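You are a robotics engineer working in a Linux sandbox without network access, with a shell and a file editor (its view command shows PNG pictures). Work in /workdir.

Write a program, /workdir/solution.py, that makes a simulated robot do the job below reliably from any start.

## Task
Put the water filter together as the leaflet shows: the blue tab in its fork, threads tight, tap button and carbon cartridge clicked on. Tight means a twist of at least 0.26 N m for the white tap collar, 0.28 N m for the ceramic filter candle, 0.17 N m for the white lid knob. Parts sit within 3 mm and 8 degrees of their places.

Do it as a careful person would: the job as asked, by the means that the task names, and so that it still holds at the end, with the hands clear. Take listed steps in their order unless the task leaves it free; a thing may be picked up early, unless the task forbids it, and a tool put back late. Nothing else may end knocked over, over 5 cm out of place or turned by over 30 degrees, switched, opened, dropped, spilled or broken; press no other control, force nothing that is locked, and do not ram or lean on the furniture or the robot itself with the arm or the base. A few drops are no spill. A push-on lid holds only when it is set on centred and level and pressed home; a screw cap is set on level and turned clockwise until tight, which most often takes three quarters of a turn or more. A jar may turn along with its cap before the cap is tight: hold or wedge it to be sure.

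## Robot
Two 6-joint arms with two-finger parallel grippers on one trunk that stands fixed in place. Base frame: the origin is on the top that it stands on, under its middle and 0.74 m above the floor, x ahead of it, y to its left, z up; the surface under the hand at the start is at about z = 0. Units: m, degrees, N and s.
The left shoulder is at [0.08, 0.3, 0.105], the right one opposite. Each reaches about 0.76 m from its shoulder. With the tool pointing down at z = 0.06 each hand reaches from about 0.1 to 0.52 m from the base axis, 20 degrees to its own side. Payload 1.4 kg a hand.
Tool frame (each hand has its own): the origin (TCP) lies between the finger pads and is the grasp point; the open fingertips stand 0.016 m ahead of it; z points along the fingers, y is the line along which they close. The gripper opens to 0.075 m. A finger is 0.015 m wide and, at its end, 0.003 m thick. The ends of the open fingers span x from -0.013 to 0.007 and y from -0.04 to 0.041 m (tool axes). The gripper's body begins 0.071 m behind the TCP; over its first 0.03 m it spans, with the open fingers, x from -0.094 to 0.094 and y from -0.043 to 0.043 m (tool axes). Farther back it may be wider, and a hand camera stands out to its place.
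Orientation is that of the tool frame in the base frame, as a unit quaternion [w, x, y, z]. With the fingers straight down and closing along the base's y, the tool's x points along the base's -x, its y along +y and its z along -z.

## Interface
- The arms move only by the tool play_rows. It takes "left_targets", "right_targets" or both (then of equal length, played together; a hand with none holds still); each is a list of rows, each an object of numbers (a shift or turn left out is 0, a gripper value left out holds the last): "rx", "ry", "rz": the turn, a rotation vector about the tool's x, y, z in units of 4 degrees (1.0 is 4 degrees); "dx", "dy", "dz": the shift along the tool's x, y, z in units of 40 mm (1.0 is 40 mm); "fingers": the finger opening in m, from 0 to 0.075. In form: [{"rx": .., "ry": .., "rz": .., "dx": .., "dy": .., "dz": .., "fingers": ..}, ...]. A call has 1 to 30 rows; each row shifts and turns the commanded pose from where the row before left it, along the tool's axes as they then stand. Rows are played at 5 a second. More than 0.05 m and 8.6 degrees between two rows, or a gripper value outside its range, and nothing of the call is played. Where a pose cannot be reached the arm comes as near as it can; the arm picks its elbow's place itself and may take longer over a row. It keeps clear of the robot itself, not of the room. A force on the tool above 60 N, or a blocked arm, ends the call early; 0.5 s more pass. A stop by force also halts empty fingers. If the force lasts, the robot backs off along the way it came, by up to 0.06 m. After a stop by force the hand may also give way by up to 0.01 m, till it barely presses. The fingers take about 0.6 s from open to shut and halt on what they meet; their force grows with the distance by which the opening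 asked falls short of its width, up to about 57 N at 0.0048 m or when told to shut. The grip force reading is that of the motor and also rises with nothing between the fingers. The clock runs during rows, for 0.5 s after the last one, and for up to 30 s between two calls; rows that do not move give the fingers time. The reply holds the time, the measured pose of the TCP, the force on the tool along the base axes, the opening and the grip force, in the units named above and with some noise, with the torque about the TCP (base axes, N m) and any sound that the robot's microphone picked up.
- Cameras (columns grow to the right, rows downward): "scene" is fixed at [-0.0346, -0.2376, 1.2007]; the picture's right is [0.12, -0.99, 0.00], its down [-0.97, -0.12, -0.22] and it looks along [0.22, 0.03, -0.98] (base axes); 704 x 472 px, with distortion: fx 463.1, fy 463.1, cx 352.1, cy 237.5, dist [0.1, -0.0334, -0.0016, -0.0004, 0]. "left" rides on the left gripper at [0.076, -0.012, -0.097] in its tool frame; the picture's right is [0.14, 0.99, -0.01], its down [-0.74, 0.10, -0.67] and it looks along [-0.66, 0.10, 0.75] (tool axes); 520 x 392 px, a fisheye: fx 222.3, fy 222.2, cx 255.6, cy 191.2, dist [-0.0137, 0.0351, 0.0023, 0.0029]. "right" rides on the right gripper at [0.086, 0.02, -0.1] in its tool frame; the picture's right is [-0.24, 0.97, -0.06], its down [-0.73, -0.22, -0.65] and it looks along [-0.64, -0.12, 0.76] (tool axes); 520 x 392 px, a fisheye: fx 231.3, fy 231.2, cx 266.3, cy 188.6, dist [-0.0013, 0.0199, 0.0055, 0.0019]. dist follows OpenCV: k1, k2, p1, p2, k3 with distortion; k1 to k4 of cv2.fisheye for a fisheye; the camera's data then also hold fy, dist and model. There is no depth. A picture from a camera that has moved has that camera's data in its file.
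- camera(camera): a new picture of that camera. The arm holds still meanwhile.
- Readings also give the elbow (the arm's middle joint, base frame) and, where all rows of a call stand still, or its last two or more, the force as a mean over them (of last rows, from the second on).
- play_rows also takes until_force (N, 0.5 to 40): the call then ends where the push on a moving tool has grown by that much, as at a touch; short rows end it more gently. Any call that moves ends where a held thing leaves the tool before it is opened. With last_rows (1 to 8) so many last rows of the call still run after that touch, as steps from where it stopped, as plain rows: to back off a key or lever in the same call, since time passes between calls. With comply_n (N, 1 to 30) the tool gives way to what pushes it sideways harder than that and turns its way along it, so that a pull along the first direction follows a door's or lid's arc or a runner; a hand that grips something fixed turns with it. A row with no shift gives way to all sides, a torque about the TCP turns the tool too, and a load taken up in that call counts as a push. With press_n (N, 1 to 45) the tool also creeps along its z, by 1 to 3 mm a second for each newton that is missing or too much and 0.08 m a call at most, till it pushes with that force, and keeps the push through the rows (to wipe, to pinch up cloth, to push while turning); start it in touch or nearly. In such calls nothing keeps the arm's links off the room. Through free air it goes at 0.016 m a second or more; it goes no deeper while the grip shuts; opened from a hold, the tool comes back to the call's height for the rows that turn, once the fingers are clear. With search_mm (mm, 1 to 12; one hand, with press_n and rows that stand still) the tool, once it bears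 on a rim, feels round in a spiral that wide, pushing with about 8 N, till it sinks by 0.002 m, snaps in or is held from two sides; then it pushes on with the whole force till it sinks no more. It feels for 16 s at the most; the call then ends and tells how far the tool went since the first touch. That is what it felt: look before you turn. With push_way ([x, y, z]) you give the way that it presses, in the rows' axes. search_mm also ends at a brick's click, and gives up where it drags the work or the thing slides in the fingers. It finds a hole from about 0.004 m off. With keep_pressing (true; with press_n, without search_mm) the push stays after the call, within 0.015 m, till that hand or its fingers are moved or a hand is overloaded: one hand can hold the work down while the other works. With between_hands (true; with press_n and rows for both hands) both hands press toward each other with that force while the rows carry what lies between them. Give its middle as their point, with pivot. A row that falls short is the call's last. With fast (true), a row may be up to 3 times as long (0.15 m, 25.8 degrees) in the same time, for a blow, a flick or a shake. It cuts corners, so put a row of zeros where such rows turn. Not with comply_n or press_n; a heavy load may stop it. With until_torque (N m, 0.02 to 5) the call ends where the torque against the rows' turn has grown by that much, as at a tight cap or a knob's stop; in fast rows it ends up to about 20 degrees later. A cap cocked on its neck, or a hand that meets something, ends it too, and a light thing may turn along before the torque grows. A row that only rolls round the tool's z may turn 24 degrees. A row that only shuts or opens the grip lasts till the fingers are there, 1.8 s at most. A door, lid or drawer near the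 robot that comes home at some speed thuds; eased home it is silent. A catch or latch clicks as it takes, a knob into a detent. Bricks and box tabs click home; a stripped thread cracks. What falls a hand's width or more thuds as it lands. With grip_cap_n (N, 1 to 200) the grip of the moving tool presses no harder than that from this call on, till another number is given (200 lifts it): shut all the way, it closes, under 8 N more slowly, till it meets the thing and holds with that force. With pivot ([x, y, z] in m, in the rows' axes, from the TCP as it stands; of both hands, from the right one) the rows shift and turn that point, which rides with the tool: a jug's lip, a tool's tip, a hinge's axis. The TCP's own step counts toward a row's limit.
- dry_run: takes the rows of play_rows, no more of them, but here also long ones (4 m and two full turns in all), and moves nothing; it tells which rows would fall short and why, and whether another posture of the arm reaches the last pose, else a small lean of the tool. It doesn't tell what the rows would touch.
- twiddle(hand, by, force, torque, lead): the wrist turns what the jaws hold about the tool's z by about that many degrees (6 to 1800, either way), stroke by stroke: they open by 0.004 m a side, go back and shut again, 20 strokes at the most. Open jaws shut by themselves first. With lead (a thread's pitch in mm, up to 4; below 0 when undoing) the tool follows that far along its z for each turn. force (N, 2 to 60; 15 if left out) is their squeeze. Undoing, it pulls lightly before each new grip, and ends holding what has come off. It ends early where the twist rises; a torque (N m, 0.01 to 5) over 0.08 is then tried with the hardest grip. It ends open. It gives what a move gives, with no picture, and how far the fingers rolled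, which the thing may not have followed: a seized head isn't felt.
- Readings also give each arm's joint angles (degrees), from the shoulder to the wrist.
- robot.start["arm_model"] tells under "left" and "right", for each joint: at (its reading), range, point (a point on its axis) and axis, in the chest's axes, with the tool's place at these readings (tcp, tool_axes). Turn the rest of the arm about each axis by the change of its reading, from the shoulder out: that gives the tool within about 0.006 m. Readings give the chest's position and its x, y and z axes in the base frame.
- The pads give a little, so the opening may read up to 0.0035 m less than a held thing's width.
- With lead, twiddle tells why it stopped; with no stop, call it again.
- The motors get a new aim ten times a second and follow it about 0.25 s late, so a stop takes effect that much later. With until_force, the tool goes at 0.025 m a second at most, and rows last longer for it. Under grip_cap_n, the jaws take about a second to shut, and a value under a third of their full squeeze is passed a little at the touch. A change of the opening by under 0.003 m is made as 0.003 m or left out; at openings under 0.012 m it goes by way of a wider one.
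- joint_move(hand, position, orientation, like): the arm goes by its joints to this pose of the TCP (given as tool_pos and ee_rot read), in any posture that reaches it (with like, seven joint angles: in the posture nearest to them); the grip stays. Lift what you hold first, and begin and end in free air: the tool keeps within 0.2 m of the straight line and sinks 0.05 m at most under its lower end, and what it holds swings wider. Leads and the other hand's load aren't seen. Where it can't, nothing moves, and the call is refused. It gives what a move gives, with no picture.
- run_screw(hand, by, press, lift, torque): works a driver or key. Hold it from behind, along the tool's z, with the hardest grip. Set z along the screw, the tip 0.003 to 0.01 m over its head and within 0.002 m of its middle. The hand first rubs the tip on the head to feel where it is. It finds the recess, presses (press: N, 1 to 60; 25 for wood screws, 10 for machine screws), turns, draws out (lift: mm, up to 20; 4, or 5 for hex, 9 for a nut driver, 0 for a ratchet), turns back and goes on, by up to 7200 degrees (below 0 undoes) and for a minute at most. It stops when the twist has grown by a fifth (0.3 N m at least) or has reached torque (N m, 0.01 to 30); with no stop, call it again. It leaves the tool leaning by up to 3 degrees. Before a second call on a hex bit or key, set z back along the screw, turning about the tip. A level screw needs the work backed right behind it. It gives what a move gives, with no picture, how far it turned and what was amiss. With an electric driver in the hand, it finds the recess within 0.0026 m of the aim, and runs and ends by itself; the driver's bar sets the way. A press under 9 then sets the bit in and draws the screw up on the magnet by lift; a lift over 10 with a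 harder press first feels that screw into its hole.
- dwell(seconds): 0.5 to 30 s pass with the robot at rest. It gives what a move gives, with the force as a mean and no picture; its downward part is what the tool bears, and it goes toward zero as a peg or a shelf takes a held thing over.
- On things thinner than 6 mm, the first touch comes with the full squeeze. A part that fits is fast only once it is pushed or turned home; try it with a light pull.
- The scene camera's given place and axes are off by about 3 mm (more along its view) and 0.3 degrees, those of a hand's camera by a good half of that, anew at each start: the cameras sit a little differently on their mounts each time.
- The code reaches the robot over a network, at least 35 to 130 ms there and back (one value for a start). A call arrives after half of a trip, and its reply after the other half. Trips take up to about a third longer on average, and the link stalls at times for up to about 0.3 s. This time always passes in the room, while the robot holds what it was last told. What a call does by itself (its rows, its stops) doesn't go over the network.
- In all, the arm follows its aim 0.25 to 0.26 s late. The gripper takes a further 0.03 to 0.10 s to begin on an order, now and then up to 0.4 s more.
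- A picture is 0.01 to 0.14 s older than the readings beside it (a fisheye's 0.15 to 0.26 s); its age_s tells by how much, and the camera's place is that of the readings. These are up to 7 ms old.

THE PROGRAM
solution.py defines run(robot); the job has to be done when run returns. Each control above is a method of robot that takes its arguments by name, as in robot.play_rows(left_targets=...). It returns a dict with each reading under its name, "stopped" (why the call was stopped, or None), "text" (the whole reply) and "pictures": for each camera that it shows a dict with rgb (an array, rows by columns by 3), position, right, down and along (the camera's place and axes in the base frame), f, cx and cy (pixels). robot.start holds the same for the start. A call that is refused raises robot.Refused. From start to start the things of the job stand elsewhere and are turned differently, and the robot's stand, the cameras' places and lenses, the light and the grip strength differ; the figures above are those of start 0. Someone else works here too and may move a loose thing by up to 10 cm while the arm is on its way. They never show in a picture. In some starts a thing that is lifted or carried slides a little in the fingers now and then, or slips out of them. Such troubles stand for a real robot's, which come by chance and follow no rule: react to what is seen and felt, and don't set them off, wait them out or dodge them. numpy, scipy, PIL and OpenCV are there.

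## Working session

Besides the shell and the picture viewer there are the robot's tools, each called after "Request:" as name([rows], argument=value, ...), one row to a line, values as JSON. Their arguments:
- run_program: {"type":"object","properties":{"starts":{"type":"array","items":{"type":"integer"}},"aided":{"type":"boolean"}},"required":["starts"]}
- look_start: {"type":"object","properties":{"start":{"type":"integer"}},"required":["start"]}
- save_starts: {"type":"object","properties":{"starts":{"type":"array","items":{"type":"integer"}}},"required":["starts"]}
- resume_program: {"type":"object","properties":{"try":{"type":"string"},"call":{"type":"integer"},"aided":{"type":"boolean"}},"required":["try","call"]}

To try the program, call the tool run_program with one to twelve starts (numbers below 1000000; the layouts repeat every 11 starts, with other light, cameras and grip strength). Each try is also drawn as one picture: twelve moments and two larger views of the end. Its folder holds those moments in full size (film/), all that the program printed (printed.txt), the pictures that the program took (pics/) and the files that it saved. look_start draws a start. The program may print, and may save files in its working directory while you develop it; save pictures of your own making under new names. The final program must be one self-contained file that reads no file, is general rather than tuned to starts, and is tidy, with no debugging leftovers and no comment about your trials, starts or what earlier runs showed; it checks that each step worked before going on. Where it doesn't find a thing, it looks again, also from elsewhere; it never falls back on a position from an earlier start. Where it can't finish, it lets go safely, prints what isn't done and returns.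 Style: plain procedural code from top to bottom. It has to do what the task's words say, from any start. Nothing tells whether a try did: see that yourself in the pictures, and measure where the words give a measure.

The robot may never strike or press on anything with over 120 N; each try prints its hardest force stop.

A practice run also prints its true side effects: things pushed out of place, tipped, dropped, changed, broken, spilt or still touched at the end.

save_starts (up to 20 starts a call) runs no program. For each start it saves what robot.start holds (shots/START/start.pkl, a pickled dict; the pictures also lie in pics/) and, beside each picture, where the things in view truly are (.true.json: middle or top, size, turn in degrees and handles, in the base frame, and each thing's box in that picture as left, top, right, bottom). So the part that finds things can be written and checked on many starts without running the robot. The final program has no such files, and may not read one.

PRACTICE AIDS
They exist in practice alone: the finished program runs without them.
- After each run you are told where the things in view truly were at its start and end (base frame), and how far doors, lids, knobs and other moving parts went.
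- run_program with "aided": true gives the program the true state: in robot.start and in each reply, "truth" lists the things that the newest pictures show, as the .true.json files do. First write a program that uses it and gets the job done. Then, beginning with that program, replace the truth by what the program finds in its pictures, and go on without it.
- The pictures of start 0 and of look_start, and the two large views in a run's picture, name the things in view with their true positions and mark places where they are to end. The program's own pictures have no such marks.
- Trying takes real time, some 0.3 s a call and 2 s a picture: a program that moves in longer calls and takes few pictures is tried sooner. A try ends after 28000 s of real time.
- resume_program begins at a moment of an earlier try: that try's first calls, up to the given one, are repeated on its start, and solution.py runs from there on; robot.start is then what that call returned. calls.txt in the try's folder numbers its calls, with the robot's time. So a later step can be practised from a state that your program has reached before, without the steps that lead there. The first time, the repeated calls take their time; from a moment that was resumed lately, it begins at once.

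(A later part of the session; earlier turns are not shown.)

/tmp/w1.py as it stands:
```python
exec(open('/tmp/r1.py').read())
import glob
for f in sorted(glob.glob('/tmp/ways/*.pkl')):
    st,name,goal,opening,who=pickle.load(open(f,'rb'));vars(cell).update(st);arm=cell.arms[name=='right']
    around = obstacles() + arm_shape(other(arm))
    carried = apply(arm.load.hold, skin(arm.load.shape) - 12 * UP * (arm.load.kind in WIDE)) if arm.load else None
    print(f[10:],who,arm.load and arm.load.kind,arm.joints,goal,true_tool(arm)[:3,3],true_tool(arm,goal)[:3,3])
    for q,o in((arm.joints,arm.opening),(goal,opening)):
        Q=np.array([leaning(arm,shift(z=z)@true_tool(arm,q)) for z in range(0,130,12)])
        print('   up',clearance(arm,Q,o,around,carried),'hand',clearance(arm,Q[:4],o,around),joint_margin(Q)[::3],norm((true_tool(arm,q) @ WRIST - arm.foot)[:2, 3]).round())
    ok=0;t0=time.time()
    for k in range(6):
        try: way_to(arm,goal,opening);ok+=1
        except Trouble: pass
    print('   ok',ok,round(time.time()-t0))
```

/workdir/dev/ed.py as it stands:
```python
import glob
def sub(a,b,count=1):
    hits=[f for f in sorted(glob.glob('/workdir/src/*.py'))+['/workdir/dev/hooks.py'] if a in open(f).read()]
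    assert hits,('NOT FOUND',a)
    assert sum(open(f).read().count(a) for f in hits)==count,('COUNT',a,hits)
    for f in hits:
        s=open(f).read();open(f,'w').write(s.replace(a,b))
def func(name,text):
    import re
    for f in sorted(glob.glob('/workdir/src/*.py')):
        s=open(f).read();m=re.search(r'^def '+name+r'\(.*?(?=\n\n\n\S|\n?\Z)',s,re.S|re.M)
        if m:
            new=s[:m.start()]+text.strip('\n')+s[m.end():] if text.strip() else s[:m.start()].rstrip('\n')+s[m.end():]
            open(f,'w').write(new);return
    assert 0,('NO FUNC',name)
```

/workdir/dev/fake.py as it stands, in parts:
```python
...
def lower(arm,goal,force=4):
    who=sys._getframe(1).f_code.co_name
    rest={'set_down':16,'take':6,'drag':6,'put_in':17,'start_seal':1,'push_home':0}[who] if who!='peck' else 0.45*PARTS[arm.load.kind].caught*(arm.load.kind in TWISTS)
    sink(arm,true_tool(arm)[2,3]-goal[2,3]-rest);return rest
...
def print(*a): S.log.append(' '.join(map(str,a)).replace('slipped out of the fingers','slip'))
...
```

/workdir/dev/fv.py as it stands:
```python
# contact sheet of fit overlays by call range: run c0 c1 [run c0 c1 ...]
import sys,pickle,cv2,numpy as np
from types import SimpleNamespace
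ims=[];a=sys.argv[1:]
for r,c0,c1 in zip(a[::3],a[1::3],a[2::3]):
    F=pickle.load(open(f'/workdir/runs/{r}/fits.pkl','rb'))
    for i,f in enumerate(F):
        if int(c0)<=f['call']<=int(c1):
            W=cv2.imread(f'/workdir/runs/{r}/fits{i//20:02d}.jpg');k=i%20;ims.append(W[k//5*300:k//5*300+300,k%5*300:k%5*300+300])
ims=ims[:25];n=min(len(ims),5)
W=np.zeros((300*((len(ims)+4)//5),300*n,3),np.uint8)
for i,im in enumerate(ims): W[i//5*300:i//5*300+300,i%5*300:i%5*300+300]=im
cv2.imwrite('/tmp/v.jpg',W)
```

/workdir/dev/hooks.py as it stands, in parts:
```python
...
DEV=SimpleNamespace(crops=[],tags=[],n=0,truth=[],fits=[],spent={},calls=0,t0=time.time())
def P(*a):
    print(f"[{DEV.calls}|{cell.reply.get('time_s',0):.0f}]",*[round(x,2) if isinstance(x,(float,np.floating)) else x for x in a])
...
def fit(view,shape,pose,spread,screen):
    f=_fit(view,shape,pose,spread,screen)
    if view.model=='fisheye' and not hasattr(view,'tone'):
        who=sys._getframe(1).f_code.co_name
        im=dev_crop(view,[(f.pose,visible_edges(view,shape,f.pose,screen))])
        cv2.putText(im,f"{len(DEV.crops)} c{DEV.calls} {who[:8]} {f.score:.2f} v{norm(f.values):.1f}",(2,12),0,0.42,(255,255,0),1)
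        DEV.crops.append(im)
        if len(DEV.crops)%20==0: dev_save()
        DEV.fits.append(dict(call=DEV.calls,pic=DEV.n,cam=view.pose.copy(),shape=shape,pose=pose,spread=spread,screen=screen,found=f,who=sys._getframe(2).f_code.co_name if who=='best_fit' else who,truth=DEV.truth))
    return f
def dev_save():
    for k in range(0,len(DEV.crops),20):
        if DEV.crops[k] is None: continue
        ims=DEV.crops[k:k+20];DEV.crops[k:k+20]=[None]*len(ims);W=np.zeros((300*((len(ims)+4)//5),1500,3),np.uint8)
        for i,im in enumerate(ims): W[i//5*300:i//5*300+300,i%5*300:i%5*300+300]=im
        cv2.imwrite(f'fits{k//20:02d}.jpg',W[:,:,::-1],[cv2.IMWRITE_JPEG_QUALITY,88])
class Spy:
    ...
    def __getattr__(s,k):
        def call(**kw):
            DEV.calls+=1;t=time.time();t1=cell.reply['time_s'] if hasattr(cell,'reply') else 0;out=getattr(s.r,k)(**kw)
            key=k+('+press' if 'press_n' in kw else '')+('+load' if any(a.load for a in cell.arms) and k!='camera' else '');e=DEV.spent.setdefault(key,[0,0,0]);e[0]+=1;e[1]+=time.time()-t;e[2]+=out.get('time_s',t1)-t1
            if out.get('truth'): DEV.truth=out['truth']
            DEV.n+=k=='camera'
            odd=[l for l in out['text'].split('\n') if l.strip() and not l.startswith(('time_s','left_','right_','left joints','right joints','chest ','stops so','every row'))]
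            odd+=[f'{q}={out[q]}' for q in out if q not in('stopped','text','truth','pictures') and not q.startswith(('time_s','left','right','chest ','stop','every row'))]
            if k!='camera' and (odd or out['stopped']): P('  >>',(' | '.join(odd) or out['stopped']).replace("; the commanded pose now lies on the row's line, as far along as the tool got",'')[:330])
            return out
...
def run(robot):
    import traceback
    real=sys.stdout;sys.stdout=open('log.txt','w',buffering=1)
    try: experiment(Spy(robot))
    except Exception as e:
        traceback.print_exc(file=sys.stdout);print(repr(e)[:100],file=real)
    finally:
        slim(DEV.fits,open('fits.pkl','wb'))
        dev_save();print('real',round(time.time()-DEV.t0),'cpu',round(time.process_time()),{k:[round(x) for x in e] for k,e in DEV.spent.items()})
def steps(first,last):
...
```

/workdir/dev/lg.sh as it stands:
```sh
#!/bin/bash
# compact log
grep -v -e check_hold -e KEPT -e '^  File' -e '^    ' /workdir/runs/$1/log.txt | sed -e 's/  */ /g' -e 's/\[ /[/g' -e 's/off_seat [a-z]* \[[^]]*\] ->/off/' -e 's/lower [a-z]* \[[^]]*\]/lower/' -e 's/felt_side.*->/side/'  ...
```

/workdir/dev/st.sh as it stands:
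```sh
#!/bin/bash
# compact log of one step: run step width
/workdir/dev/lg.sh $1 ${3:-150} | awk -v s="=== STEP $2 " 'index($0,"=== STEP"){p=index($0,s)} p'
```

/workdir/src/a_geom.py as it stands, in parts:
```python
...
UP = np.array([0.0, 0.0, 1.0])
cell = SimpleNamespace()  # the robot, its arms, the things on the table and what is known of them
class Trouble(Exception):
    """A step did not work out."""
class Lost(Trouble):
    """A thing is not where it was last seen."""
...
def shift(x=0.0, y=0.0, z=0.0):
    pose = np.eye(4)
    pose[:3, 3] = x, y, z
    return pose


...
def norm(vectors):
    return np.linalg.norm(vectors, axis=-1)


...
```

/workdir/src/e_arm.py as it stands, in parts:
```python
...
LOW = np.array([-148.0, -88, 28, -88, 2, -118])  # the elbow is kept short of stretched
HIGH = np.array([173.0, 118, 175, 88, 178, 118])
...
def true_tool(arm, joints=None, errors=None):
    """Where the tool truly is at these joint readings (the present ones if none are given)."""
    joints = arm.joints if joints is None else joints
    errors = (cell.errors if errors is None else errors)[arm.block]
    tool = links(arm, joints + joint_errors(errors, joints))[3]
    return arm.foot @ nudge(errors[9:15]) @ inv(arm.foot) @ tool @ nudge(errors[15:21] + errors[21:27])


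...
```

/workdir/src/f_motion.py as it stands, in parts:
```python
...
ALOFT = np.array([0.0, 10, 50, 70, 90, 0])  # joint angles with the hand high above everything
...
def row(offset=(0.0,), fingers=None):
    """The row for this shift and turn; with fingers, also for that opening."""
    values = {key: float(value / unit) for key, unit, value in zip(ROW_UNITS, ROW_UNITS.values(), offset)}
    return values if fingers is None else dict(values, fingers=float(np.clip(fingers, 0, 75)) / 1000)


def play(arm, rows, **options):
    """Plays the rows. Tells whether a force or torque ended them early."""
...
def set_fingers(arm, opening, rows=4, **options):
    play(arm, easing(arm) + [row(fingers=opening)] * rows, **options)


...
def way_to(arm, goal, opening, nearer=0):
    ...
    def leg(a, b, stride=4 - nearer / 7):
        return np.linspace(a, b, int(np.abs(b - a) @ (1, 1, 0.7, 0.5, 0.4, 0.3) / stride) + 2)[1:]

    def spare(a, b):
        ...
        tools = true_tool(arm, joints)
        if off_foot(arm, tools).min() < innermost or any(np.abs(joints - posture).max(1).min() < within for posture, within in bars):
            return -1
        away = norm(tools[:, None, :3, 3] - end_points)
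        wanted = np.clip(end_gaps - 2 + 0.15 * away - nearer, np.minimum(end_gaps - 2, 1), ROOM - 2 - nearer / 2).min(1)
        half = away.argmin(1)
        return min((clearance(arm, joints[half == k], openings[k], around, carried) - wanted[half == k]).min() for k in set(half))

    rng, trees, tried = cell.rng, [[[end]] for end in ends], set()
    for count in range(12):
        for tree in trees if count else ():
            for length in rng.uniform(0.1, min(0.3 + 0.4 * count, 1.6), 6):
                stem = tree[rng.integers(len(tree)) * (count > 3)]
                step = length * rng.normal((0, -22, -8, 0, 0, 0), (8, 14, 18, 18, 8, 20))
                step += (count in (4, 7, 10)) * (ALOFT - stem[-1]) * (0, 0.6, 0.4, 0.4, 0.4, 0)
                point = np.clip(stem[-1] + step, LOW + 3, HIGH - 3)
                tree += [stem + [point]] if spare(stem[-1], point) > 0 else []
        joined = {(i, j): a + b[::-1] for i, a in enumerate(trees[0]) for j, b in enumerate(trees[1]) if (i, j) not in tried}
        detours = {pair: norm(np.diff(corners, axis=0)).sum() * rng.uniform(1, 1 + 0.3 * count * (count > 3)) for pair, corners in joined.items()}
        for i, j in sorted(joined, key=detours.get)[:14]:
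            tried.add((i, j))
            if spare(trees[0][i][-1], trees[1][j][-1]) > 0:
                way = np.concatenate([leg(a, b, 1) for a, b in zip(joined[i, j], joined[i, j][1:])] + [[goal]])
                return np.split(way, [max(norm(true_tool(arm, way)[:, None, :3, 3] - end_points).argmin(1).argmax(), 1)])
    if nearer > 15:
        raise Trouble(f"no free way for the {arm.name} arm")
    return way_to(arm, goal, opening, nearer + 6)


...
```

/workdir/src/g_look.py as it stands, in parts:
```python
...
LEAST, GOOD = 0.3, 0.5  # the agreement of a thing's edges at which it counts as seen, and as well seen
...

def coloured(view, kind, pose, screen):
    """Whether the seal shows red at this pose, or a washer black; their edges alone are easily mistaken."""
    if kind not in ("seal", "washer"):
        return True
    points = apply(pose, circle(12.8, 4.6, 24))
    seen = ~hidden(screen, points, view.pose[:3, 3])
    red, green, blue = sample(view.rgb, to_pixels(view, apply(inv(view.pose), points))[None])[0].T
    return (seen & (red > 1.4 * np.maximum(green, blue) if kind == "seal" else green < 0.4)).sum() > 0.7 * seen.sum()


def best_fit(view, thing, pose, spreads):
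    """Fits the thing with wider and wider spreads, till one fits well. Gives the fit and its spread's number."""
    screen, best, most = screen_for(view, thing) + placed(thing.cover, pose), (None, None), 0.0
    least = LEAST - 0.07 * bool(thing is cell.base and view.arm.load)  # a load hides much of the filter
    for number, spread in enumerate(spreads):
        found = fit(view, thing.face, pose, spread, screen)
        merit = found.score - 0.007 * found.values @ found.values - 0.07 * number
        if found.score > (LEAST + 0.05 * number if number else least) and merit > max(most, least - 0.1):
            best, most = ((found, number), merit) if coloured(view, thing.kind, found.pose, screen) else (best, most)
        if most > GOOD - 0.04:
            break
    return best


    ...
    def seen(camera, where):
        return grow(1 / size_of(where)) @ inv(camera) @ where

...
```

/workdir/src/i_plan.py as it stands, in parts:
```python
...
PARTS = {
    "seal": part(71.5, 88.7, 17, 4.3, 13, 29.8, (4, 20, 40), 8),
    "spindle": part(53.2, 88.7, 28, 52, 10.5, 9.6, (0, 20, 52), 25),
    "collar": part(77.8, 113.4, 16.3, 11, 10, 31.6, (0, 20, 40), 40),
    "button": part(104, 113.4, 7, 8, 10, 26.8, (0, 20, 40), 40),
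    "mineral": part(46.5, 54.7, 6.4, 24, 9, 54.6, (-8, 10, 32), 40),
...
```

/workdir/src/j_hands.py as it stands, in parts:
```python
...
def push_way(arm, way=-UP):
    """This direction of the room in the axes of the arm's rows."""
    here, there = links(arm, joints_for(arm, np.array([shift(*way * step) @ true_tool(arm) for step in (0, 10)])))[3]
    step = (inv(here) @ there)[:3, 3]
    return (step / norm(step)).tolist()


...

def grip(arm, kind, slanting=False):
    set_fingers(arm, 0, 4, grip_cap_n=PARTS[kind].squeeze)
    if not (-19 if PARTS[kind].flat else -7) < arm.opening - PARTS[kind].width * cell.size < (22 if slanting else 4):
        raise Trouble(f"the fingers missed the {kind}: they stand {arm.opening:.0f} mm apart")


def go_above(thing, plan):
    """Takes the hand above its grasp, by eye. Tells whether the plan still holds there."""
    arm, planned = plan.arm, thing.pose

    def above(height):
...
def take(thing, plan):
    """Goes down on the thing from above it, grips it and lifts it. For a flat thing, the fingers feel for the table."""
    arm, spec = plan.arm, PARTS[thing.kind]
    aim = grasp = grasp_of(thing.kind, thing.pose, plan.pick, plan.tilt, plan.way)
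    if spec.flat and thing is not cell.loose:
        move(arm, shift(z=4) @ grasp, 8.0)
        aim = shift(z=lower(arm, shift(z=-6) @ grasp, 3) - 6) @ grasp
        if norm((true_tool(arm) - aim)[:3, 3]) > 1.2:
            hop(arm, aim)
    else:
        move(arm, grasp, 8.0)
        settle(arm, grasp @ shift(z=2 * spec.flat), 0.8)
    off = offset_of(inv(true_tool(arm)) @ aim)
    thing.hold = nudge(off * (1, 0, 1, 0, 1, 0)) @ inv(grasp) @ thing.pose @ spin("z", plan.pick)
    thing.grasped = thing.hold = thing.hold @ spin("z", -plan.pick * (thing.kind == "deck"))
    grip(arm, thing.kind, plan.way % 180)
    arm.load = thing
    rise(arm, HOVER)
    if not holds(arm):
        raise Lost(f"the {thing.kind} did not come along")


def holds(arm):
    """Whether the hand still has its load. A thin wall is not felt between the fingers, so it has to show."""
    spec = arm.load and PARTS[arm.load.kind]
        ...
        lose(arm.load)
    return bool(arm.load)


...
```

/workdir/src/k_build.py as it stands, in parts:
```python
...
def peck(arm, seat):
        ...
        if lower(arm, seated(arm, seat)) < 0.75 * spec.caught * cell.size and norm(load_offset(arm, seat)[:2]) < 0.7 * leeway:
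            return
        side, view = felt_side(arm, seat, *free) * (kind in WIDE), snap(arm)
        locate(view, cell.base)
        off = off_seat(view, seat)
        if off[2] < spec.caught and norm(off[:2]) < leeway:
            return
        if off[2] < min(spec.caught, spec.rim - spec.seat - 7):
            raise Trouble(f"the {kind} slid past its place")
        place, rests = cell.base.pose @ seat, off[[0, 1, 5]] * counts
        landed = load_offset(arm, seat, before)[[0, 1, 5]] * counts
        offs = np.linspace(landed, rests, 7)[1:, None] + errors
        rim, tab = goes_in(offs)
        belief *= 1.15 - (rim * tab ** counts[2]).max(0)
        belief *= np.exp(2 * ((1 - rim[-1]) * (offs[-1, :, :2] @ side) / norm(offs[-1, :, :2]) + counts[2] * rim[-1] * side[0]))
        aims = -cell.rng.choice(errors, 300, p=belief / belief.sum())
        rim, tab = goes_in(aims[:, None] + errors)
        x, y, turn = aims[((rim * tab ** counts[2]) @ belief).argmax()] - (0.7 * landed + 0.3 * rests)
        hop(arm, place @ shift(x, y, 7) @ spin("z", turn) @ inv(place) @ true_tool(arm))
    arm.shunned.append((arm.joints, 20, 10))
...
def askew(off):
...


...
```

```bash
cd /workdir && python3 - <<'E'
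exec(open('/workdir/dev/ed.py').read())
s=open('/workdir/src/f_motion.py').read()
a=s.index('    rng, trees, tried = cell.rng');b=s.index('    if nearer > 15:')
sub(s[a:b],'''    def over_top(tree):
        stems = (stem + [np.r_[stem[-1][0], ALOFT[1:]]] for stem in tree[:4] + tree[4:][-4:])
        return next((stem for stem in stems if spare(*stem[-2:]) > 0), tree[0])

    rng, trees, tried = cell.rng, [[[end]] for end in ends], set()
    for count in range(12):
        for tree in trees if count else ():
            for length in rng.uniform(0.1, min(0.3 + 0.4 * count, 1.6), 6):
                stem = tree[rng.integers(len(tree)) * (count > 3)]
                step = length * rng.normal((0, -22, -8, 0, 0, 0), (8, 14, 18, 18, 8, 20))
                step += (count in (4, 7, 10)) * (ALOFT - stem[-1]) * (0, 0.6, 0.4, 0.4, 0.4, 0)
                point = np.clip(stem[-1] + step, LOW + 3, HIGH - 3)
                tree += [stem + [point]] if spare(stem[-1], point) > 0 else []
        detours = {(i, j): norm(np.diff(a + b[::-1], axis=0)).sum() * rng.uniform(1, 1 + 0.3 * count * (count > 3))
                   for i, a in enumerate(trees[0]) for j, b in enumerate(trees[1]) if (i, j) not in tried}
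        shortest = sorted(detours, key=detours.get)[:14]
        tried.update(shortest)
        pairs = [(trees[0][i], trees[1][j]) for i, j in shortest]
        for first, second in pairs + [map(over_top, trees)] * (count % 4 == 3):
            if spare(first[-1], second[-1]) > 0:
                corners = first + second[::-1]
                way = np.concatenate([leg(a, b, 1) for a, b in zip(corners, corners[1:])] + [[goal]])
                half = norm(true_tool(arm, way)[:, None, :3, 3] - end_points).argmin(1)
                return np.split(way, [max(half.argmax(), 1)])
''')
E
python3 /tmp/w1.py | grep -E '^[0-9]|ok' | cut -c1-60; dev/st.sh 074_start42 0 200 | cut -c1-150 | head -60
```

```text
110_knob_0.pkl ['travel', 'set_down', 'fetch', 'place'] knob
   ok 6 6
146_sleeve_10.pkl ['travel', 'go_above', 'fetch', 'place'] N
   ok 6 0
146_sleeve_3.pkl ['travel', 'go_above', 'fetch', 'place'] No
   ok 6 0
165_knob_12.pkl ['travel', 'set_down', 'fetch', 'place'] kno
   ok 6 6
168_collar_13.pkl ['travel', 'park', 'calibrate', 'hold_base
   ok 6 0
179_sleeve_14.pkl ['travel', 'go_above', 'fetch', 'place'] N
   ok 6 0
187_knob_22.pkl ['travel', 'set_down', 'fetch', 'place'] kno
   ok 6 6
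201_collar_23.pkl ['travel', 'park', 'calibrate', 'hold_base
   ok 6 0
[83|96] === STEP 0 ('seal', 0)
[83|96] next_carry seal [219.8 246.8 64.3] -> (seal[504. 274. -4.] plan(left w0 t36 50>100 sFalse m19) None)
[97|141] calibrate left -> None base est [337.1 235.2 -4.3] -94.6 size 0.956 true [312. 231. 54.] tilt 0 yaw -95.0 [-0.008, 0.117]
[100|147] examine view seal[506. 274. -5.] [505.7 274.5 -5.2] 5 -> fit(0.87 v0.0 l0)
[101|147] go_above seal[506. 274. -5.] plan(left w0 t36 50>100 sFalse m19) -> True
[104|154] lower 3 -> 5.6 F[-2.8 0.2 3.5] T[-0.08, -0.03, 0.01] o43.9 z11.1
[106|159] grip left seal 0 -> None F[-1.8 -1. 5.3] T[-0.04, -0.05, 0.03] o15.1 z11.0
seal: the seal does not show in the fingers
[118|177] survey -> view missing []
[123|192] lower -> 16.1 F[-0.9 2.4 6.3] T[-0.01, 0.07, -0.08] o15.1 z11.2
[126|195] set_down left [160. 20. -5.3] -70.0 -> None
[126|195] next_carry seal [218. 245. 63.2] -> (seal[161. 20. -5.] plan(left w0 t20 -70>100 sFalse m33) None)
[131|200] examine view seal[161. 21. -5.] [161. 21.2 -5.5] 5 -> fit(0.93 v0.0 l0)
[132|200] go_above seal[161. 21. -5.] plan(left w0 t20 -70>100 sFalse m33) -> True
[135|208] lower 3 -> 7.3 F[0.3 -0.6 5.2] T[-0.04, 0.11, 0.01] o44.2 z12.8
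[137|213] grip left seal 0 -> None F[0.1 0.1 2.7] T[-0.04, 0.04, -0.01] o16.3 z12.9
[141|217] off [-1.3 1.4 28.1 -0.3 1.8 0.2]
[143|220] off [0.2 -0.8 25. 0.1 0.6 0.3]
[145|222] off [-0. -1.4 20.8 0.2 0.3 -0.4]
[147|225] off [0.1 -0.9 22.9 -0.2 -0.5 -0.1]
[149|230] lower 2 -> 17.9 F[0.4 -0.7 3. ] T[0.01, 0.01, 0.03] o16.3 z101.2
[152|235] best_hand fn (8 14 20 28) (-6 15 36) 36.6 True -> (left 28 130.0 30.0)
[168|263] lower 4 -> 5.1 F[-1.1 0.4 5.3] T[0.04, 0.01, -0.03] o18.0 z100.4
[175|274] lower 4 -> 7.3 F[-0.7 -0.2 5.3] T[-0.06, 0.04, -0.01] o18.0 z102.6
[176|275] best_hand fn (8 14 20 28 36 44) (0 33) 25.6 False -> (left 20 90.0 0.0)
[185|289] lower 5 -> 16.6 F[0. -0.5 6.3] T[0.02, 0.01, -0.04] o21.8 z101.2
[187|295] lower 5 -> 16.4 F[-0.5 0.3 6.7] T[0.04, 0.0, -0.01] o25.0 z100.9
[188|297] bear 8 0 moved [0.4 0.2 0.2] [0. 0.2 0.1] F[-1.4 -0.9 8.8] T[0.0, 0.02, -0.03] o25.0 z101.1 
[189|298] bear 11 0 moved [-0.1 -0.1 -0.2] [-0. 0. -0.] F[-1.1 -0. 10.5] T[0.02, -0.01, 0.02] o25.0 z100.9 [-0. 0. 0. -0. 0. -0.]
[190|300] bear 15 0 moved [-0.1 0.3 -1.4] [0. 0.1 -0. ] F[-1.6 -0.7 12.8] T[0.02, 0.02, 0.04] o25.0 z99.5 [-0. 0. 1. -0. 0. -0.]
[191|302] bear 20 0 moved [-0.1 -0.4 -0.6] [0.2 0.1 -0.2] F[-1.9 0.5 18.6] T[-0.05, 0.06, -0.04] o25.0 z98.8 [-0. 0. 1. -0. 0. -0.]
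[192|303] bear 26 0 moved [12.5 -0.2 -13.9] [0.1 -2.1 0.4] F[1.4 -0.5 5.1] T[-0.01, -0.04, -0.01] o25.0 z84.9 [-0. 1. 1. -1. 1. -0.]
[195|306] seat_check left seal [0. -124.1 71.5] -> [-0.2 2.1 11.8 -27.2 10.8 9.8]
[195|306] best_hand fn (20 32 44 56 68) (0) 45 True -> (left 20 130.0 40.0)
[198|310] seat_check left seal [0. -124.1 71.5] -> [-0.5 1.3 12.5 -28. 8.3 0. ]
[201|314] seat_check left seal [0. -124.1 71.5] -> [-0.1 1.4 12.8 -27.7 7.8 0. ]
[207|323] grip left seal 0 -> None F[0.3 0.1 -0.1] T[0.01, -0.01, 0.02] o28.1 z90.5
[208|325] take_off [0. -124.1 71.5] [-0.2 1.4 12.5 -27.7 8.3 0. ] -> None
seal: the seal did not sit well
[216|337] survey -> view missing []
[221|352] lower -> 17.0 F[-1.4 3.8 7.3] T[-0.04, 0.07, 0.03] o28.1 z10.6
[224|355] set_down left [160. 20. -5.5] -70.0 -> None
[224|355] next_carry seal [217.5 244.6 63.2] -> (seal[160. 22. -5.] plan(left w0 t20 -70>100 sFalse m33) None)
[229|360] examine view seal[160. 23. -6.] [160.2 23.1 -5.5] 5 -> fit(0.92 v0.0 l0)
[230|360] go_above seal[160. 23. -6.] plan(left w0 t20 -70>100 sFalse m33) -> True
[233|368] lower 3 -> 7.3 F[0.5 0.4 4.2] T[-0.02, 0.15, -0.01] o44.9 z12.9
[234|371] grip left seal 0 -> None F[-0.2 0.2 2.1] T[0.04, 0.0, -0.02] o17.0 z12.8
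[238|376] off [0.1 1.1 30.6 0.6 -0.7 0. ]
[240|379] off [-0.9 -0.6 24.8 -0.4 0.4 0.1]
[242|381] off [-0.6 -0.1 21.3 -0.1 0.8 0.3]
[244|388] lower 2 -> 17.3 F[0.6 -0.3 3.9] T[0.01, 0.03, -0.01] o17.0 z97.6
[247|392] best_hand fn (8 14 20 28) (-6 15 36) 36.6 True -> (left 28 130.0 30.0)
[263|419] lower 4 -> 2.2 F[-0.3 -0.1 4.7] T[0.01, 0.04, 0.0] o17.8 z97.4
[270|430] lower 4 -> 2.4 F[-1. -0.3 6.6] T[-0.05, -0.02, 0.01] o17.8 z97.6
[271|431] best_hand fn (8 14 20 28 36 44) (0 33) 25.6 False -> (left 20 100.0 0.0)
[280|444] lower 5 -> 8.7 F[0.2 -0.1 5.4] T[0.01, 0.03, 0.0] o21.8 z93.2
[282|449] lower 5 -> 6.8 F[-0.2 0.1 5.9] T[-0.02, 0.01, 0.04] o24.7 z91.3
[283|451] bear 8 0 moved [0. 0.1 -3.3] [0.1 0.4 0.1] F[-0.3 -0.1 3.1] T[-0.02, -0.01, -0.02] o24.7 z88.0 
[284|453] bear 11 0 moved [-0.4 0.1 -2.2] [-0.1 -0. -0.1] F[-0.5 -0.6 7.5] T[-0.03, 0.04, 0.04] o24.7 z85.8 [-0. 0. 0. -0. 0. 0.]
[285|454] bear 15 0 moved [0. 0.6 -0.7] [-0. -0. 0.2] F[-1.4 -0.9 12.8] T[0.04, 0.02, 0.03] o24.7 z85.1 [-0. 0. 1. -0. 0. 0.]
```

```bash
cd /workdir; grep -B9 -E '^washer: ' runs/074_start45/log.txt | sed -e 's/  */ /g' | cut -c1-150; grep -B6 -E '^tank: ' runs/074_start49/log.txt | sed -e 's/  */ /g' | cut -c1-150;  grep -B12 -E '^washer: the washer does not go' runs/074_start42/log.txt | sed -e 's/  */ /g' | cut -c1-150; python3 dev/fv.py 074_start42 107 112
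```

```text
[487|754] check_hold view -> fit(0.58 v1.1 l0) slid [ 0.4 -0.4 -0.3 -0.2 -1.5 0. ]
[487|754] off_seat view [ 22.6 39.1 132.2] -> [-0.6 0.7 24.6 -0.4 0.1 0. ]
[489|756] check_hold view -> fit(0.57 v1.0 l0) slid [ 0.4 -0.4 -0.3 -0.2 -1.4 0. ]
[489|756] off_seat view [ 22.6 39.1 132.2] -> [-0.4 -0.8 23.7 0.1 -0.1 0.1]
[491|758] check_hold view -> fit(0.57 v0.8 l0) slid [ 0.3 -0.3 -0.2 -0.2 -1.2 0. ]
[491|758] off_seat view [ 22.6 39.1 132.2] -> [-0.8 -2.2 23.6 -0. 0.4 -0.2]
[494|766] lower right [ 432.1 -108.6 143.1] -> 11.3 F[-0.9 -0.6 5.3] T[-0.07, 0.03, -0.04] o32.6 z154.4
[494|766] felt_side right [ 22.6 39.1 132.2] [1.2 1.4 1. ] [0. 0. 0.] -> [-0.1 -0.2]
[495|766] check_hold view -> None slid [ 0.3 -0.3 -0.2 -0.2 -1.2 0. ]
washer: the washer does not show in the fingers
--
[541|842] KEPT p7.pkl
[542|842] seat_check right washer [ 22.6 39.1 132.2] -> [ 0.7 -0. 0.2 7.6 3.2 -0. ]
[542|842] base est [397.2 -82.3 -5.8] -92.8 size 0.995 true [373. -86. 55.] tilt 0 yaw -92.0 [-0.009, 0.12] [(array([139., -62., -7.]), 0, -75.0, [-0.
[542|842] KEPT s8.pkl
[542|842] === STEP 8 ('washer', 1)
[542|842] next_carry washer [399.5 -37.5 125.8] -> (washer[137. -63. -6.] plan(right w0 t24 50>130 sFalse m21) None)
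[545|848] examine view washer[136. -63. -6.] [136.3 -63.3 -5.8] 5 -> fit(0.81 v0.0 l0)
[546|848] go_above washer[136. -63. -6.] plan(right w0 t24 50>130 sFalse m21) -> True
[549|855] lower right [134.4 -65.6 5.3] 3 -> 5.7 F[ 0.3 -1.1 3.4] T[0.01, 0.01, -0.01] o49.0 z11.1
washer: the fingers missed the washer: they stand 44 mm apart
[1120|1887] KEPT s16.pkl
[1120|1887] === STEP 16 ('tank', 0)
[1120|1887] next_carry tank [378.2 244.6 104.8] -> (tank[559. 360. -5.] plan(left w0 t56 10>110 sFalse m34) None)
[1124|1897] go_above tank[558. 360. -5.] plan(left w0 t56 10>110 sFalse m34) -> True
[1128|1903] grip left tank 0 -> None F[2.1 0.4 0.4] T[-0.04, 0.18, -0.04] o3.2 z95.0
[1131|1905] check_hold view -> None slid [ 0. 0. 0. -0. 0. -0.]
tank: the tank did not come along
[815|1333] lower left [376.6 205.8 135.2] -> 14.4 F[-1.6 0.8 5.4] T[-0.01, 0.02, 0.04] o31.0 z149.6
[815|1333] felt_side left [ 22.6 39.1 132.2] [ 1.5 -1.2 0.9] [ 0. 0. -0.] -> [ 0.1 -0.2]
[816|1333] check_hold view -> fit(0.85 v3.5 l38) slid [ 2. 0.5 2.1 0.3 -3.8 -0.1]
[816|1333] off_seat view [ 22.6 39.1 132.2] -> [ -0.9 -1.6 14.1 0.6 -38.5 -0. ]
[819|1341] lower left [376.5 205.8 135.1] -> 13.1 F[-1.6 0.2 6.1] T[0.05, 0.06, 0.0] o31.0 z148.1
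[819|1341] felt_side left [ 22.6 39.1 132.2] [-0.4 0.1 1. ] [ 0. -0. 0.] -> [-0.3 0. ]
[820|1341] check_hold view -> fit(0.89 v3.6 l39) slid [ 2.1 0.5 2. 0.3 -4. -0.1]
[820|1341] off_seat view [ 22.6 39.1 132.2] -> [ 3. 0.8 12.5 -0.1 -39. -0.2]
[822|1346] lower left [376.6 205.7 135.1] -> 17.2 F[-0.1 0.1 5.5] T[0.03, -0.01, 0.02] o31.0 z152.3
[822|1346] felt_side left [ 22.6 39.1 132.2] [1.5 0.3 3.4] [ 0. -0. 0.] -> [-0.1 0.2]
[823|1346] check_hold view -> fit(0.84 v3.5 l39) slid [ 2.1 0.5 2. 0.3 -3.9 -0.1]
[823|1346] off_seat view [ 22.6 39.1 132.2] -> [ 0.7 -3. 16.6 0.6 -38.8 -0. ]
washer: the washer does not go into its place
```

View /tmp/v.jpg

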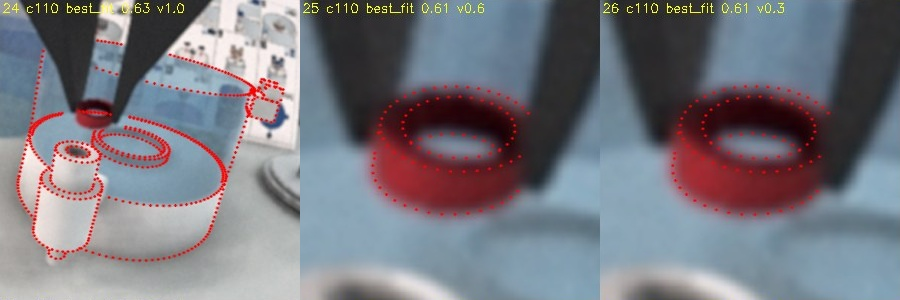

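```bash
cd /workdir && python3 dev/fv.py 074_start45 491 495 074_start49 1124 1131; dev/st.sh 074_start42 7 | grep -E ' off |lower' | head -14 | cut -c1-100
```

```text
[732|1182] lower 3 -> 8.1 F[0.6 -0.3 4.4] T[0.0, 0.12, -0.04] o48.0 z14.1
[737|1191] off [-0.3 -1.7 36. 0. -1.2 -0.6]
[739|1194] off [1.1 0.4 25.4 0.3 -0.2 0.5]
[741|1196] off [-0.3 0.1 24.7 0. 0.5 -0.1]
[743|1201] lower -> -0.1 F[0.9 -0.2 4.1] T[0.07, 0.05, 0.01] o31.7 z139.7
```

View /tmp/v.jpg

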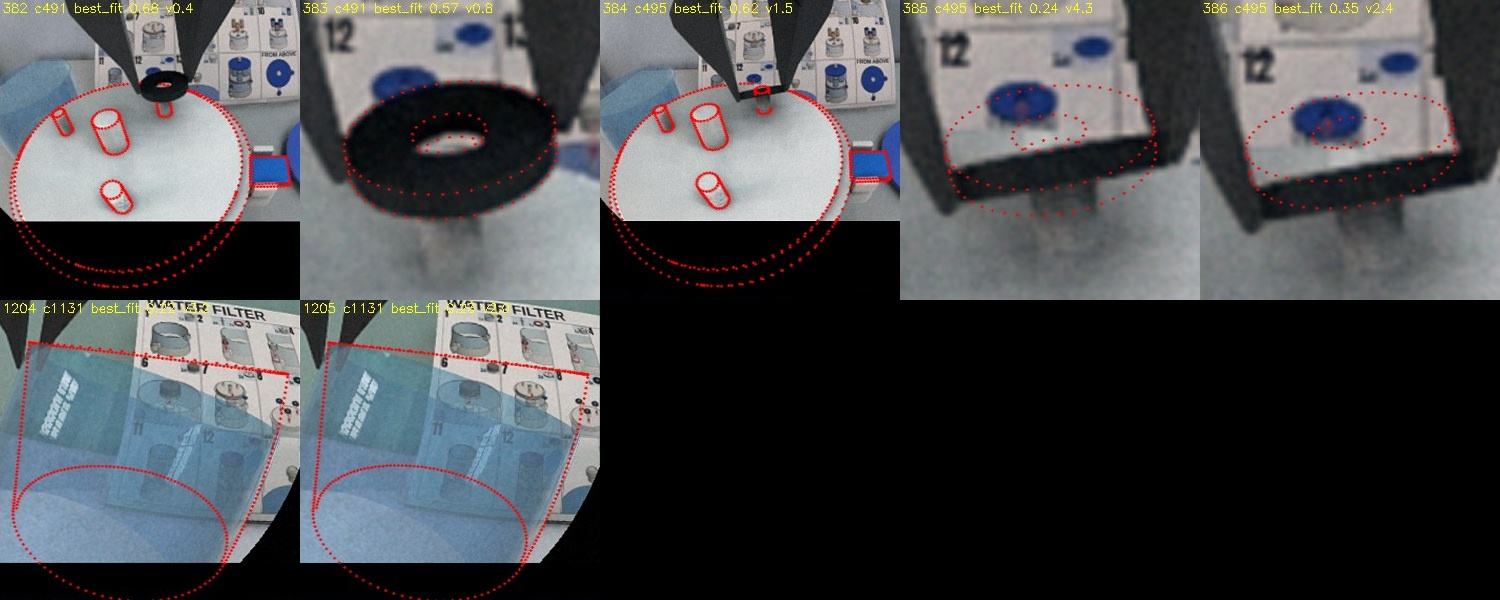

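```bash
cd /workdir && grep -A1 -h -E 'grip (left|right) tank' runs/07*/log.txt | grep -v '^--' | sed -e 's/  */ /g' | paste - - | cut -c1-200; sed -n 1125,1136p runs/074_start49/calls.txt; ls runs/074_start49/pics | grep png | sort -n | awk -F_ '$1>1160 && $1<1230' | tr '\n' ' '
```

```text
[832|1591] grip left tank 0 -> None F[-0.1 -0.4 0.4] T[0.01, 0.02, -0.08] o3.3 z105.2	[835|1593] check_hold view -> fit(0.59 v1.0 l1) slid [-1.6 -0.4 -0.4 -0.3 -0. 0.7]
[810|1547] grip left tank 0 -> None F[-0.6 -0. 0.2] T[-0.05, 0.0, 0.01] o2.9 z100.6	[812|1548] check_hold view -> fit(0.61 v1.1 l1) slid [-1.3 0. 0.8 0.2 0.1 0.5]
[1006|1851] grip right tank 0 -> None F[1.3 1.7 1.1] T[0.09, -0.02, -0.01] o3.5 z107.8	[1009|1853] check_hold view -> fit(0.61 v1.2 l1) slid [-2. 0.7 0.4 0.2 0.3 -0.6]
[1071|1965] grip right tank 0 -> None F[-0.5 -0.7 0.1] T[0.06, -0.07, 0.05] o3.7 z106.8	[1074|1967] check_hold view -> fit(0.71 v2.5 l1) slid [-3.7 -1.8 0.1 -0.5 0.1 1.4]
[884|1677] grip left tank 0 -> None F[-1. 0.7 0.2] T[-0.01, -0.04, 0.07] o3.2 z95.9	[887|1679] check_hold view -> fit(0.58 v1.5 l0) slid [-1.8 -0.4 0.7 0. -0.1 0.9]
[1100|2251] grip right tank 0 -> None F[ 0. -1. 0.1] T[-0.03, 0.04, 0.09] o3.5 z114.3	[1103|2253] check_hold view -> fit(0.61 v1.4 l1) slid [-1.7 0.9 0.5 0.3 -0.1 -0.8]
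[872|1632] grip left tank 0 -> None F[ 0.4 -0.6 0.8] T[0.09, 0.21, 0.12] o3.4 z103.3	[874|1633] check_hold view -> fit(0.60 v1.8 l1) slid [-2.9 -0.8 0.4 -0.1 0.1 1.1]
[907|1691] grip left tank 0 -> None F[ 0.6 -0.7 -0. ] T[0.0, 0.05, -0.01] o3.2 z104.5	[910|1693] check_hold view -> fit(0.55 v1.2 l0) slid [-1.9 -1.1 -1.2 -0.4 0.1 0.7]
[940|1747] grip left tank 0 -> None F[-0.2 -0.2 0.1] T[0.08, 0.03, 0.04] o3.4 z102.8	[943|1748] check_hold view -> fit(0.53 v0.8 l1) slid [-1.5 -0.5 -0. -0.1 0.3 0.4]
[974|1803] grip left tank 0 -> None F[ 0.2 -0.5 0.3] T[-0.04, -0.05, 0.04] o3.2 z103.2	[977|1805] check_hold view -> fit(0.57 v1.7 l1) slid [-1.6 -0.8 0.9 -0.1 0. 0.7]
[930|1765] grip left tank 0 -> None F[-1.9 -0.1 0.8] T[-0.02, -0.09, -0.11] o3.4 z94.7	[933|1767] check_hold view -> fit(0.65 v2.0 l1) slid [-0.9 1.3 0.7 0.1 0. -0.4]
[554|995] grip left tank 0 -> None F[ 0.8 -0.2 0.1] T[-0.06, -0.03, -0.01] o3.1 z109.5	[556|996] check_hold view -> fit(0.50 v2.2 l1) slid [-2.8 1.1 0.8 0.9 -0.2 1.3]
[750|1453] grip left tank 0 -> None F[ 0.4 -0. 0.4] T[0.0, 0.15, 0.04] o3.0 z105.0	[752|1454] check_hold view -> fit(0.52 v1.5 l0) slid [-1.7 -0.7 0.1 -0.1 -0.3 0.9]
[484|882] grip left tank 0 -> None F[ 0.2 -0.3 -0.1] T[0.05, 0.07, -0.02] o2.9 z108.9	[486|883] check_hold view -> fit(0.52 v1.4 l1) slid [-0.6 0.9 0.1 0.1 -0.2 -0.4]
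[822|1598] grip left tank 0 -> None F[-0.1 -0.1 1.2] T[-0.04, 0.06, 0.0] o3.2 z109.1	[824|1599] check_hold view -> fit(0.57 v1.2 l1) slid [-0.9 -0.3 0.8 0. -0.3 0.6]
[1013|1952] grip right tank 0 -> None F[-0.1 -0.5 0.1] T[0.02, 0.03, 0.04] o2.9 z108.0	[1015|1954] check_hold view -> fit(0.49 v2.0 l1) slid [-2.3 -0.6 -1.8 -0.3 0.5 -0.5]
[531|820] grip left tank 0 -> None F[ 0.1 -0.2 0. ] T[0.05, -0.03, 0.02] o2.9 z108.4	[533|822] check_hold view -> fit(0.55 v1.1 l1) slid [-0.7 0.7 -0.9 0.1 0. -0.3]
[925|1586] grip left tank 0 -> None F[-0.1 0.3 0.1] T[0.08, -0.02, 0.01] o2.9 z109.8	[927|1587] check_hold view -> fit(0.54 v1.1 l1) slid [-0.1 0.4 0.6 -0.1 0. -0. ]
[1476|2578] grip left tank 0 -> None F[0.4 0.6 0.1] T[0.05, 0.04, 0.0] o2.9 z103.2	[1478|2580] check_hold view -> fit(0.64 v1.6 l1) slid [-1.1 0.6 1.1 -0.1 -0.2 -0.6]
[823|1398] grip right tank 0 -> None F[0.4 0.2 0.5] T[-0.04, 0.13, 0.08] o3.2 z114.0	[826|1400] check_hold view -> fit(0.52 v1.4 l1) slid [-1.7 0.4 1. 0.1 -0.1 -0.8]
[970|1669] grip right tank 0 -> None F[1.4 2.4 0.6] T[-0.03, 0.06, -0.04] o3.1 z105.9	[972|1671] check_hold view -> fit(0.47 v2.1 l1) slid [-2.6 -0.8 2.5 -0.4 0.1 -1. ]
[1128|1903] grip left tank 0 -> None F[2.1 0.4 0.4] T[-0.04, 0.18, -0.04] o3.2 z95.0	[1131|1905] check_hold view -> None slid [ 0. 0. 0. -0. 0. -0.]
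[1226|2019] grip left tank 0 -> None F[ 0.1 -0.5 0.4] T[0.04, -0.05, -0.02] o3.2 z95.1	[1228|2020] check_hold view -> fit(0.54 v1.5 l1) slid [-1.9 0.9 0.6 0.1 0.2 -0.6]
[933|1625] grip left tank 0 -> None F[ 0.4 -0.4 -0.2] T[0.0, -0.05, 0.0] o2.7 z97.3	[935|1626] check_hold view -> fit(0.53 v0.8 l1) slid [-1.2 0. -0.1 0.1 -0.1 0.6]
1125 1899.5 s play_rows
1126 1900.5 s play_rows
1127 1901.5 s play_rows
1128 1903.0 s play_rows
1129 1904.2 s play_rows
1130 1905.0 s play_rows
1131 1905.0 s camera
1132 1906.8 s play_rows
1133 1908.3 s play_rows
1134 1909.5 s play_rows
1135 1911.1 s play_rows
1136 1911.2 s dry_run
1169_left.png 1171_left.png 1173_left.png 1175_left.png 1182_left.png 1185_left.png 1193_left.png 1202_scene.png 1205_left.png 1208_left.png 1211_left.png 1214_left.png 1217_left.png 1220_left.png 1223_left.png 1226_left.png 1229_left.png 
```

```bash
cd /workdir && python3 - <<'E'
exec(open('/workdir/dev/ed.py').read())
sub('def coloured(view, kind, pose, screen):','def coloured(view, kind, pose, screen, share=0.7):')
sub('.sum() > 0.7 * seen.sum()','.sum() > share * seen.sum()')
sub('''            best, most = ((found, number), merit) if coloured(view, thing.kind, found.pose, screen) else (best, most)
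''','''            if coloured(view, thing.kind, found.pose, screen, 0.25 if thing is view.arm.load and found.score > GOOD else 0.7):
                best, most = (found, number), merit
''')
sub('''    if not holds(arm):
        raise Lost(f"the {thing.kind} did not come along")''','''    if not holds(arm):
        if spec.aside:  # it may still hang by its very edge
            lower(arm, shift(z=8) @ grasp, 3)
        raise Lost(f"the {thing.kind} did not come along")''')
func('grip','''
def grip(arm, kind, slanting=False):
    spec = PARTS[kind]
    least, most = spec.width * cell.size + np.array([-19 if spec.flat else -7, 22 if slanting else 4])
    set_fingers(arm, 0, 4, grip_cap_n=spec.squeeze)
    if spec.flat and arm.opening > most:  # the fingertips stick on the table
        play(arm, [row(np.array(push_way(arm, UP)) * 0.4)] * 2 + [row()] * 8)
    if not least < arm.opening < most:
        raise Trouble(f"the fingers missed the {kind}: they stand {arm.opening:.0f} mm apart")
''')
sub('''            raise Trouble(f"the {kind} slid past its place")
''','''            raise Trouble(f"the {kind} slid past its place")
        if askew(off):
            raise Trouble(f"the {kind} has turned in the fingers")
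''')
sub("        if len(DEV.crops)%20==0: dev_save()\n","        if len(DEV.crops)%20==0: dev_save();trim()\n")
sub("def P(*a):","import ctypes,resource\ndef trim(): ctypes.CDLL('libc.so.6').malloc_trim(0)\ndef P(*a):")
sub("DEV.n+=k=='camera'\n","DEV.n+=k=='camera'\n            if k=='camera': trim()\n")
sub("print('real',round(time.time()-DEV.t0),","print('real',round(time.time()-DEV.t0),'MB',resource.getrusage(0).ru_maxrss//1024,")
E
cat /tmp/x2.py; sed -n 1,200p dev/fake.py | cut -c1-220 | head -70
```

```text
_way_to=way_to
def way_to(arm,goal,opening,nearer=0):
    if nearer: S.log.append(f"near{nearer}");return _way_to(arm,goal,opening,nearer)
    try: return _way_to(arm,goal,opening)
    except Trouble:
        os.makedirs('/tmp/ways',exist_ok=True);n=len(os.listdir('/tmp/ways'))
        pickle.dump(({k:v for k,v in vars(cell).items() if k not in('robot','reply')},arm.name,goal,opening,callers()[1][:4]),open(f'/tmp/ways/{seed}_{S.step}_{n}.pkl','wb'));raise
# whole job on a kinematic stand-in: python3 dev/fake.py seed0 seed1
import os;os.environ['OMP_NUM_THREADS']=os.environ['OPENBLAS_NUM_THREADS']='1'
__name__='x';exec(open('/workdir/dev/plan2.py').read());cv2.setNumThreads(1)
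import traceback,builtins
LAY=[54,45,28,53,35,18,38,36,30,44,59]
STIFFNESS=STIFFNESS*1e4
S=SimpleNamespace()
def callers():
    f=sys._getframe(2);o=[]
    while f: o.append(f);f=f.f_back
    return {f.f_code.co_name:f for f in o[::-1]},[f.f_code.co_name for f in o]
_D={}
def dense(shape,key):
    if key not in _D:
        p=np.concatenate([outline(shape,e,7e-4)[0] for e in circle(1e4,1e3,24)[:12]]);_D[key]=p[np.unique(np.round(p/7),axis=0,return_index=True)[1]]
    return _D[key]
def check(arm,Q,ops):
    fr,names=callers();where='/'.join(n for n in names[1:5] if n not in('play','move','play_rows','do_step','job'))
    T=true_tool(arm,Q);b=gripper_balls(max(ops),arm.mount[:3,3]) if 'travel' not in names else gripper_balls(min(ops),arm.mount[:3,3])
    G={'hand':(apply(T,b[:,:3]),b[:,3])}
    for n,P,b in zip(('upper','fore','wrist'),links(arm,Q),ARM_BALLS): G[n]=(apply(P,b[:,:3]),b[:,3]-4)
    if arm.load: G['load']=(apply(T@arm.load.hold,dense(arm.load.shape,arm.load.kind)),0)
    target=[fr[n].f_locals['thing'] for n in('take','set_down','drag') if n in fr]
    O=[(t.kind,placed(cell.built if t is cell.base and 'travel' not in names else t.shape,t.pose)) for t in standing() if 'travel' in names or not any(t is x for x in target)]
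    O+=[('other',arm_shape(other(arm))),('low',cell.clutter[:1]),('tall',cell.clutter[1:]),('pole',STAND[:2])]
    for g,(p,r) in G.items():
        for n,sh in O+[('self',arm_shape(arm)[-4:-3]+STAND[2:])]*(g=='load' and len(Q)<3)+[('feet',[dict(b,guarded=False) for b in STAND[2:]])]*(g=='load'):
            d=(distances(sh,p)-r).min();lim=-0.5
            if 'travel' in names: lim=1
            elif n=='feet': lim=-5
            elif n=='base' and (g=='load' and 'set_down' not in names or g=='hand' and ('hold_base' in names or 'start_seal' in names or 'let_go' in names)): lim=-99
            if d<lim: k=(S.step,where,g,n);S.hits[k]=min(S.hits.get(k,99),round(float(d)))
    if arm.load:
        p=G['load'][0];d=min(distances(placed(UPPER_ARM,links(arm,q)[0])+placed(FOREARM,links(arm,q)[1]),pp).min() for q,pp in zip(Q,p))
        if d<3: S.hits[(S.step,where,'load','own arm')]=round(float(d))
class Fake:
    class Refused(Exception): pass
    def reply(s,stopped=None,heard='',torque=0):
        o=dict(stopped=stopped,heard=heard,text='')
        for a in cell.arms:
            P=S.pose[a.name];o.update({a.name+'_tool_pos':P[:3,3]/1000,a.name+'_ee_rot':np.roll(Rotation.from_matrix(P[:3,:3]).as_quat(),1),a.name+'_opening':S.open[a.name]/1000,a.name+'_contact_force':[0,0,0],a.name+'_w
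        return o
    def dry_run(s,**k): return dict(text='')
    def play_rows(s,left_targets=None,right_targets=None,**k):
        arm=cell.arms[left_targets is None];rows=left_targets or right_targets;fr,names=callers();Q=[];ops=[S.open[arm.name]];stopped=None;S.calls+=1
        if 'until_torque' in k and S.turned+7.5*len(rows)>200: rows=rows[:1];S.turned=999
        if not rows: raise s.Refused('no rows')
        for r in rows:
            off=np.array([r.get(q,0)*u for q,u in ROW_UNITS.items()])
            if norm(off[:3])>50*(1+2*k.get('fast',0)) or norm(off[3:])>8.6*(1+2*k.get('fast',0)): raise s.Refused('long row')
            S.pose[arm.name]=S.pose[arm.name]@nudge(off);Q.append(joints_of(arm,S.pose[arm.name]))
            if 'fingers' in r:
                o=r['fingers']*1000
                if 'grip' in fr: o=PARTS[fr['grip'].f_locals['kind']].width*cell.size-1
                if 'screw' in fr and 'grip_cap_n' in k and 'grip' not in fr: o+=7
                S.open[arm.name]=o;ops.append(o)
            if arm.load and ('travel' in fr or 'take' in fr) and S.rng.random()<S.slip:
                t=arm.load;p=place_of(t.kind,true_tool(arm,Q[-1])@t.hold)*(1,1,0);S.fallen=(t,p);stopped='the held thing left the tool';S.slip*=0.5;break
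        check(arm,np.array(Q),ops)
        if 'until_torque' in k:
            S.turned+=7.5*len(rows);stopped='torque' if S.turned>200 else None
        return s.reply(stopped,'click'*(k.get('press_n',0)>20),1.0*(S.turned>200))
def sink(arm,d):
    Q=joints_for(arm,line(true_tool(arm),shift(z=-d)@true_tool(arm),5.))
    if joint_margin(Q).min()<-2: S.hits[(S.step,'sink','joint','limit')]=round(joint_margin(Q).min())
    check(arm,Q,[arm.opening]);S.pose[arm.name]=links(arm,Q[-1])[3];note(cell.robot.reply());return d
def lower(arm,goal,force=4):
    who=sys._getframe(1).f_code.co_name
    rest={'set_down':16,'take':6,'drag':6,'put_in':17,'start_seal':1,'push_home':0}[who] if who!='peck' else 0.45*PARTS[arm.load.kind].caught*(arm.load.kind in TWISTS)
    sink(arm,true_tool(arm)[2,3]-goal[2,3]-rest);return rest
```

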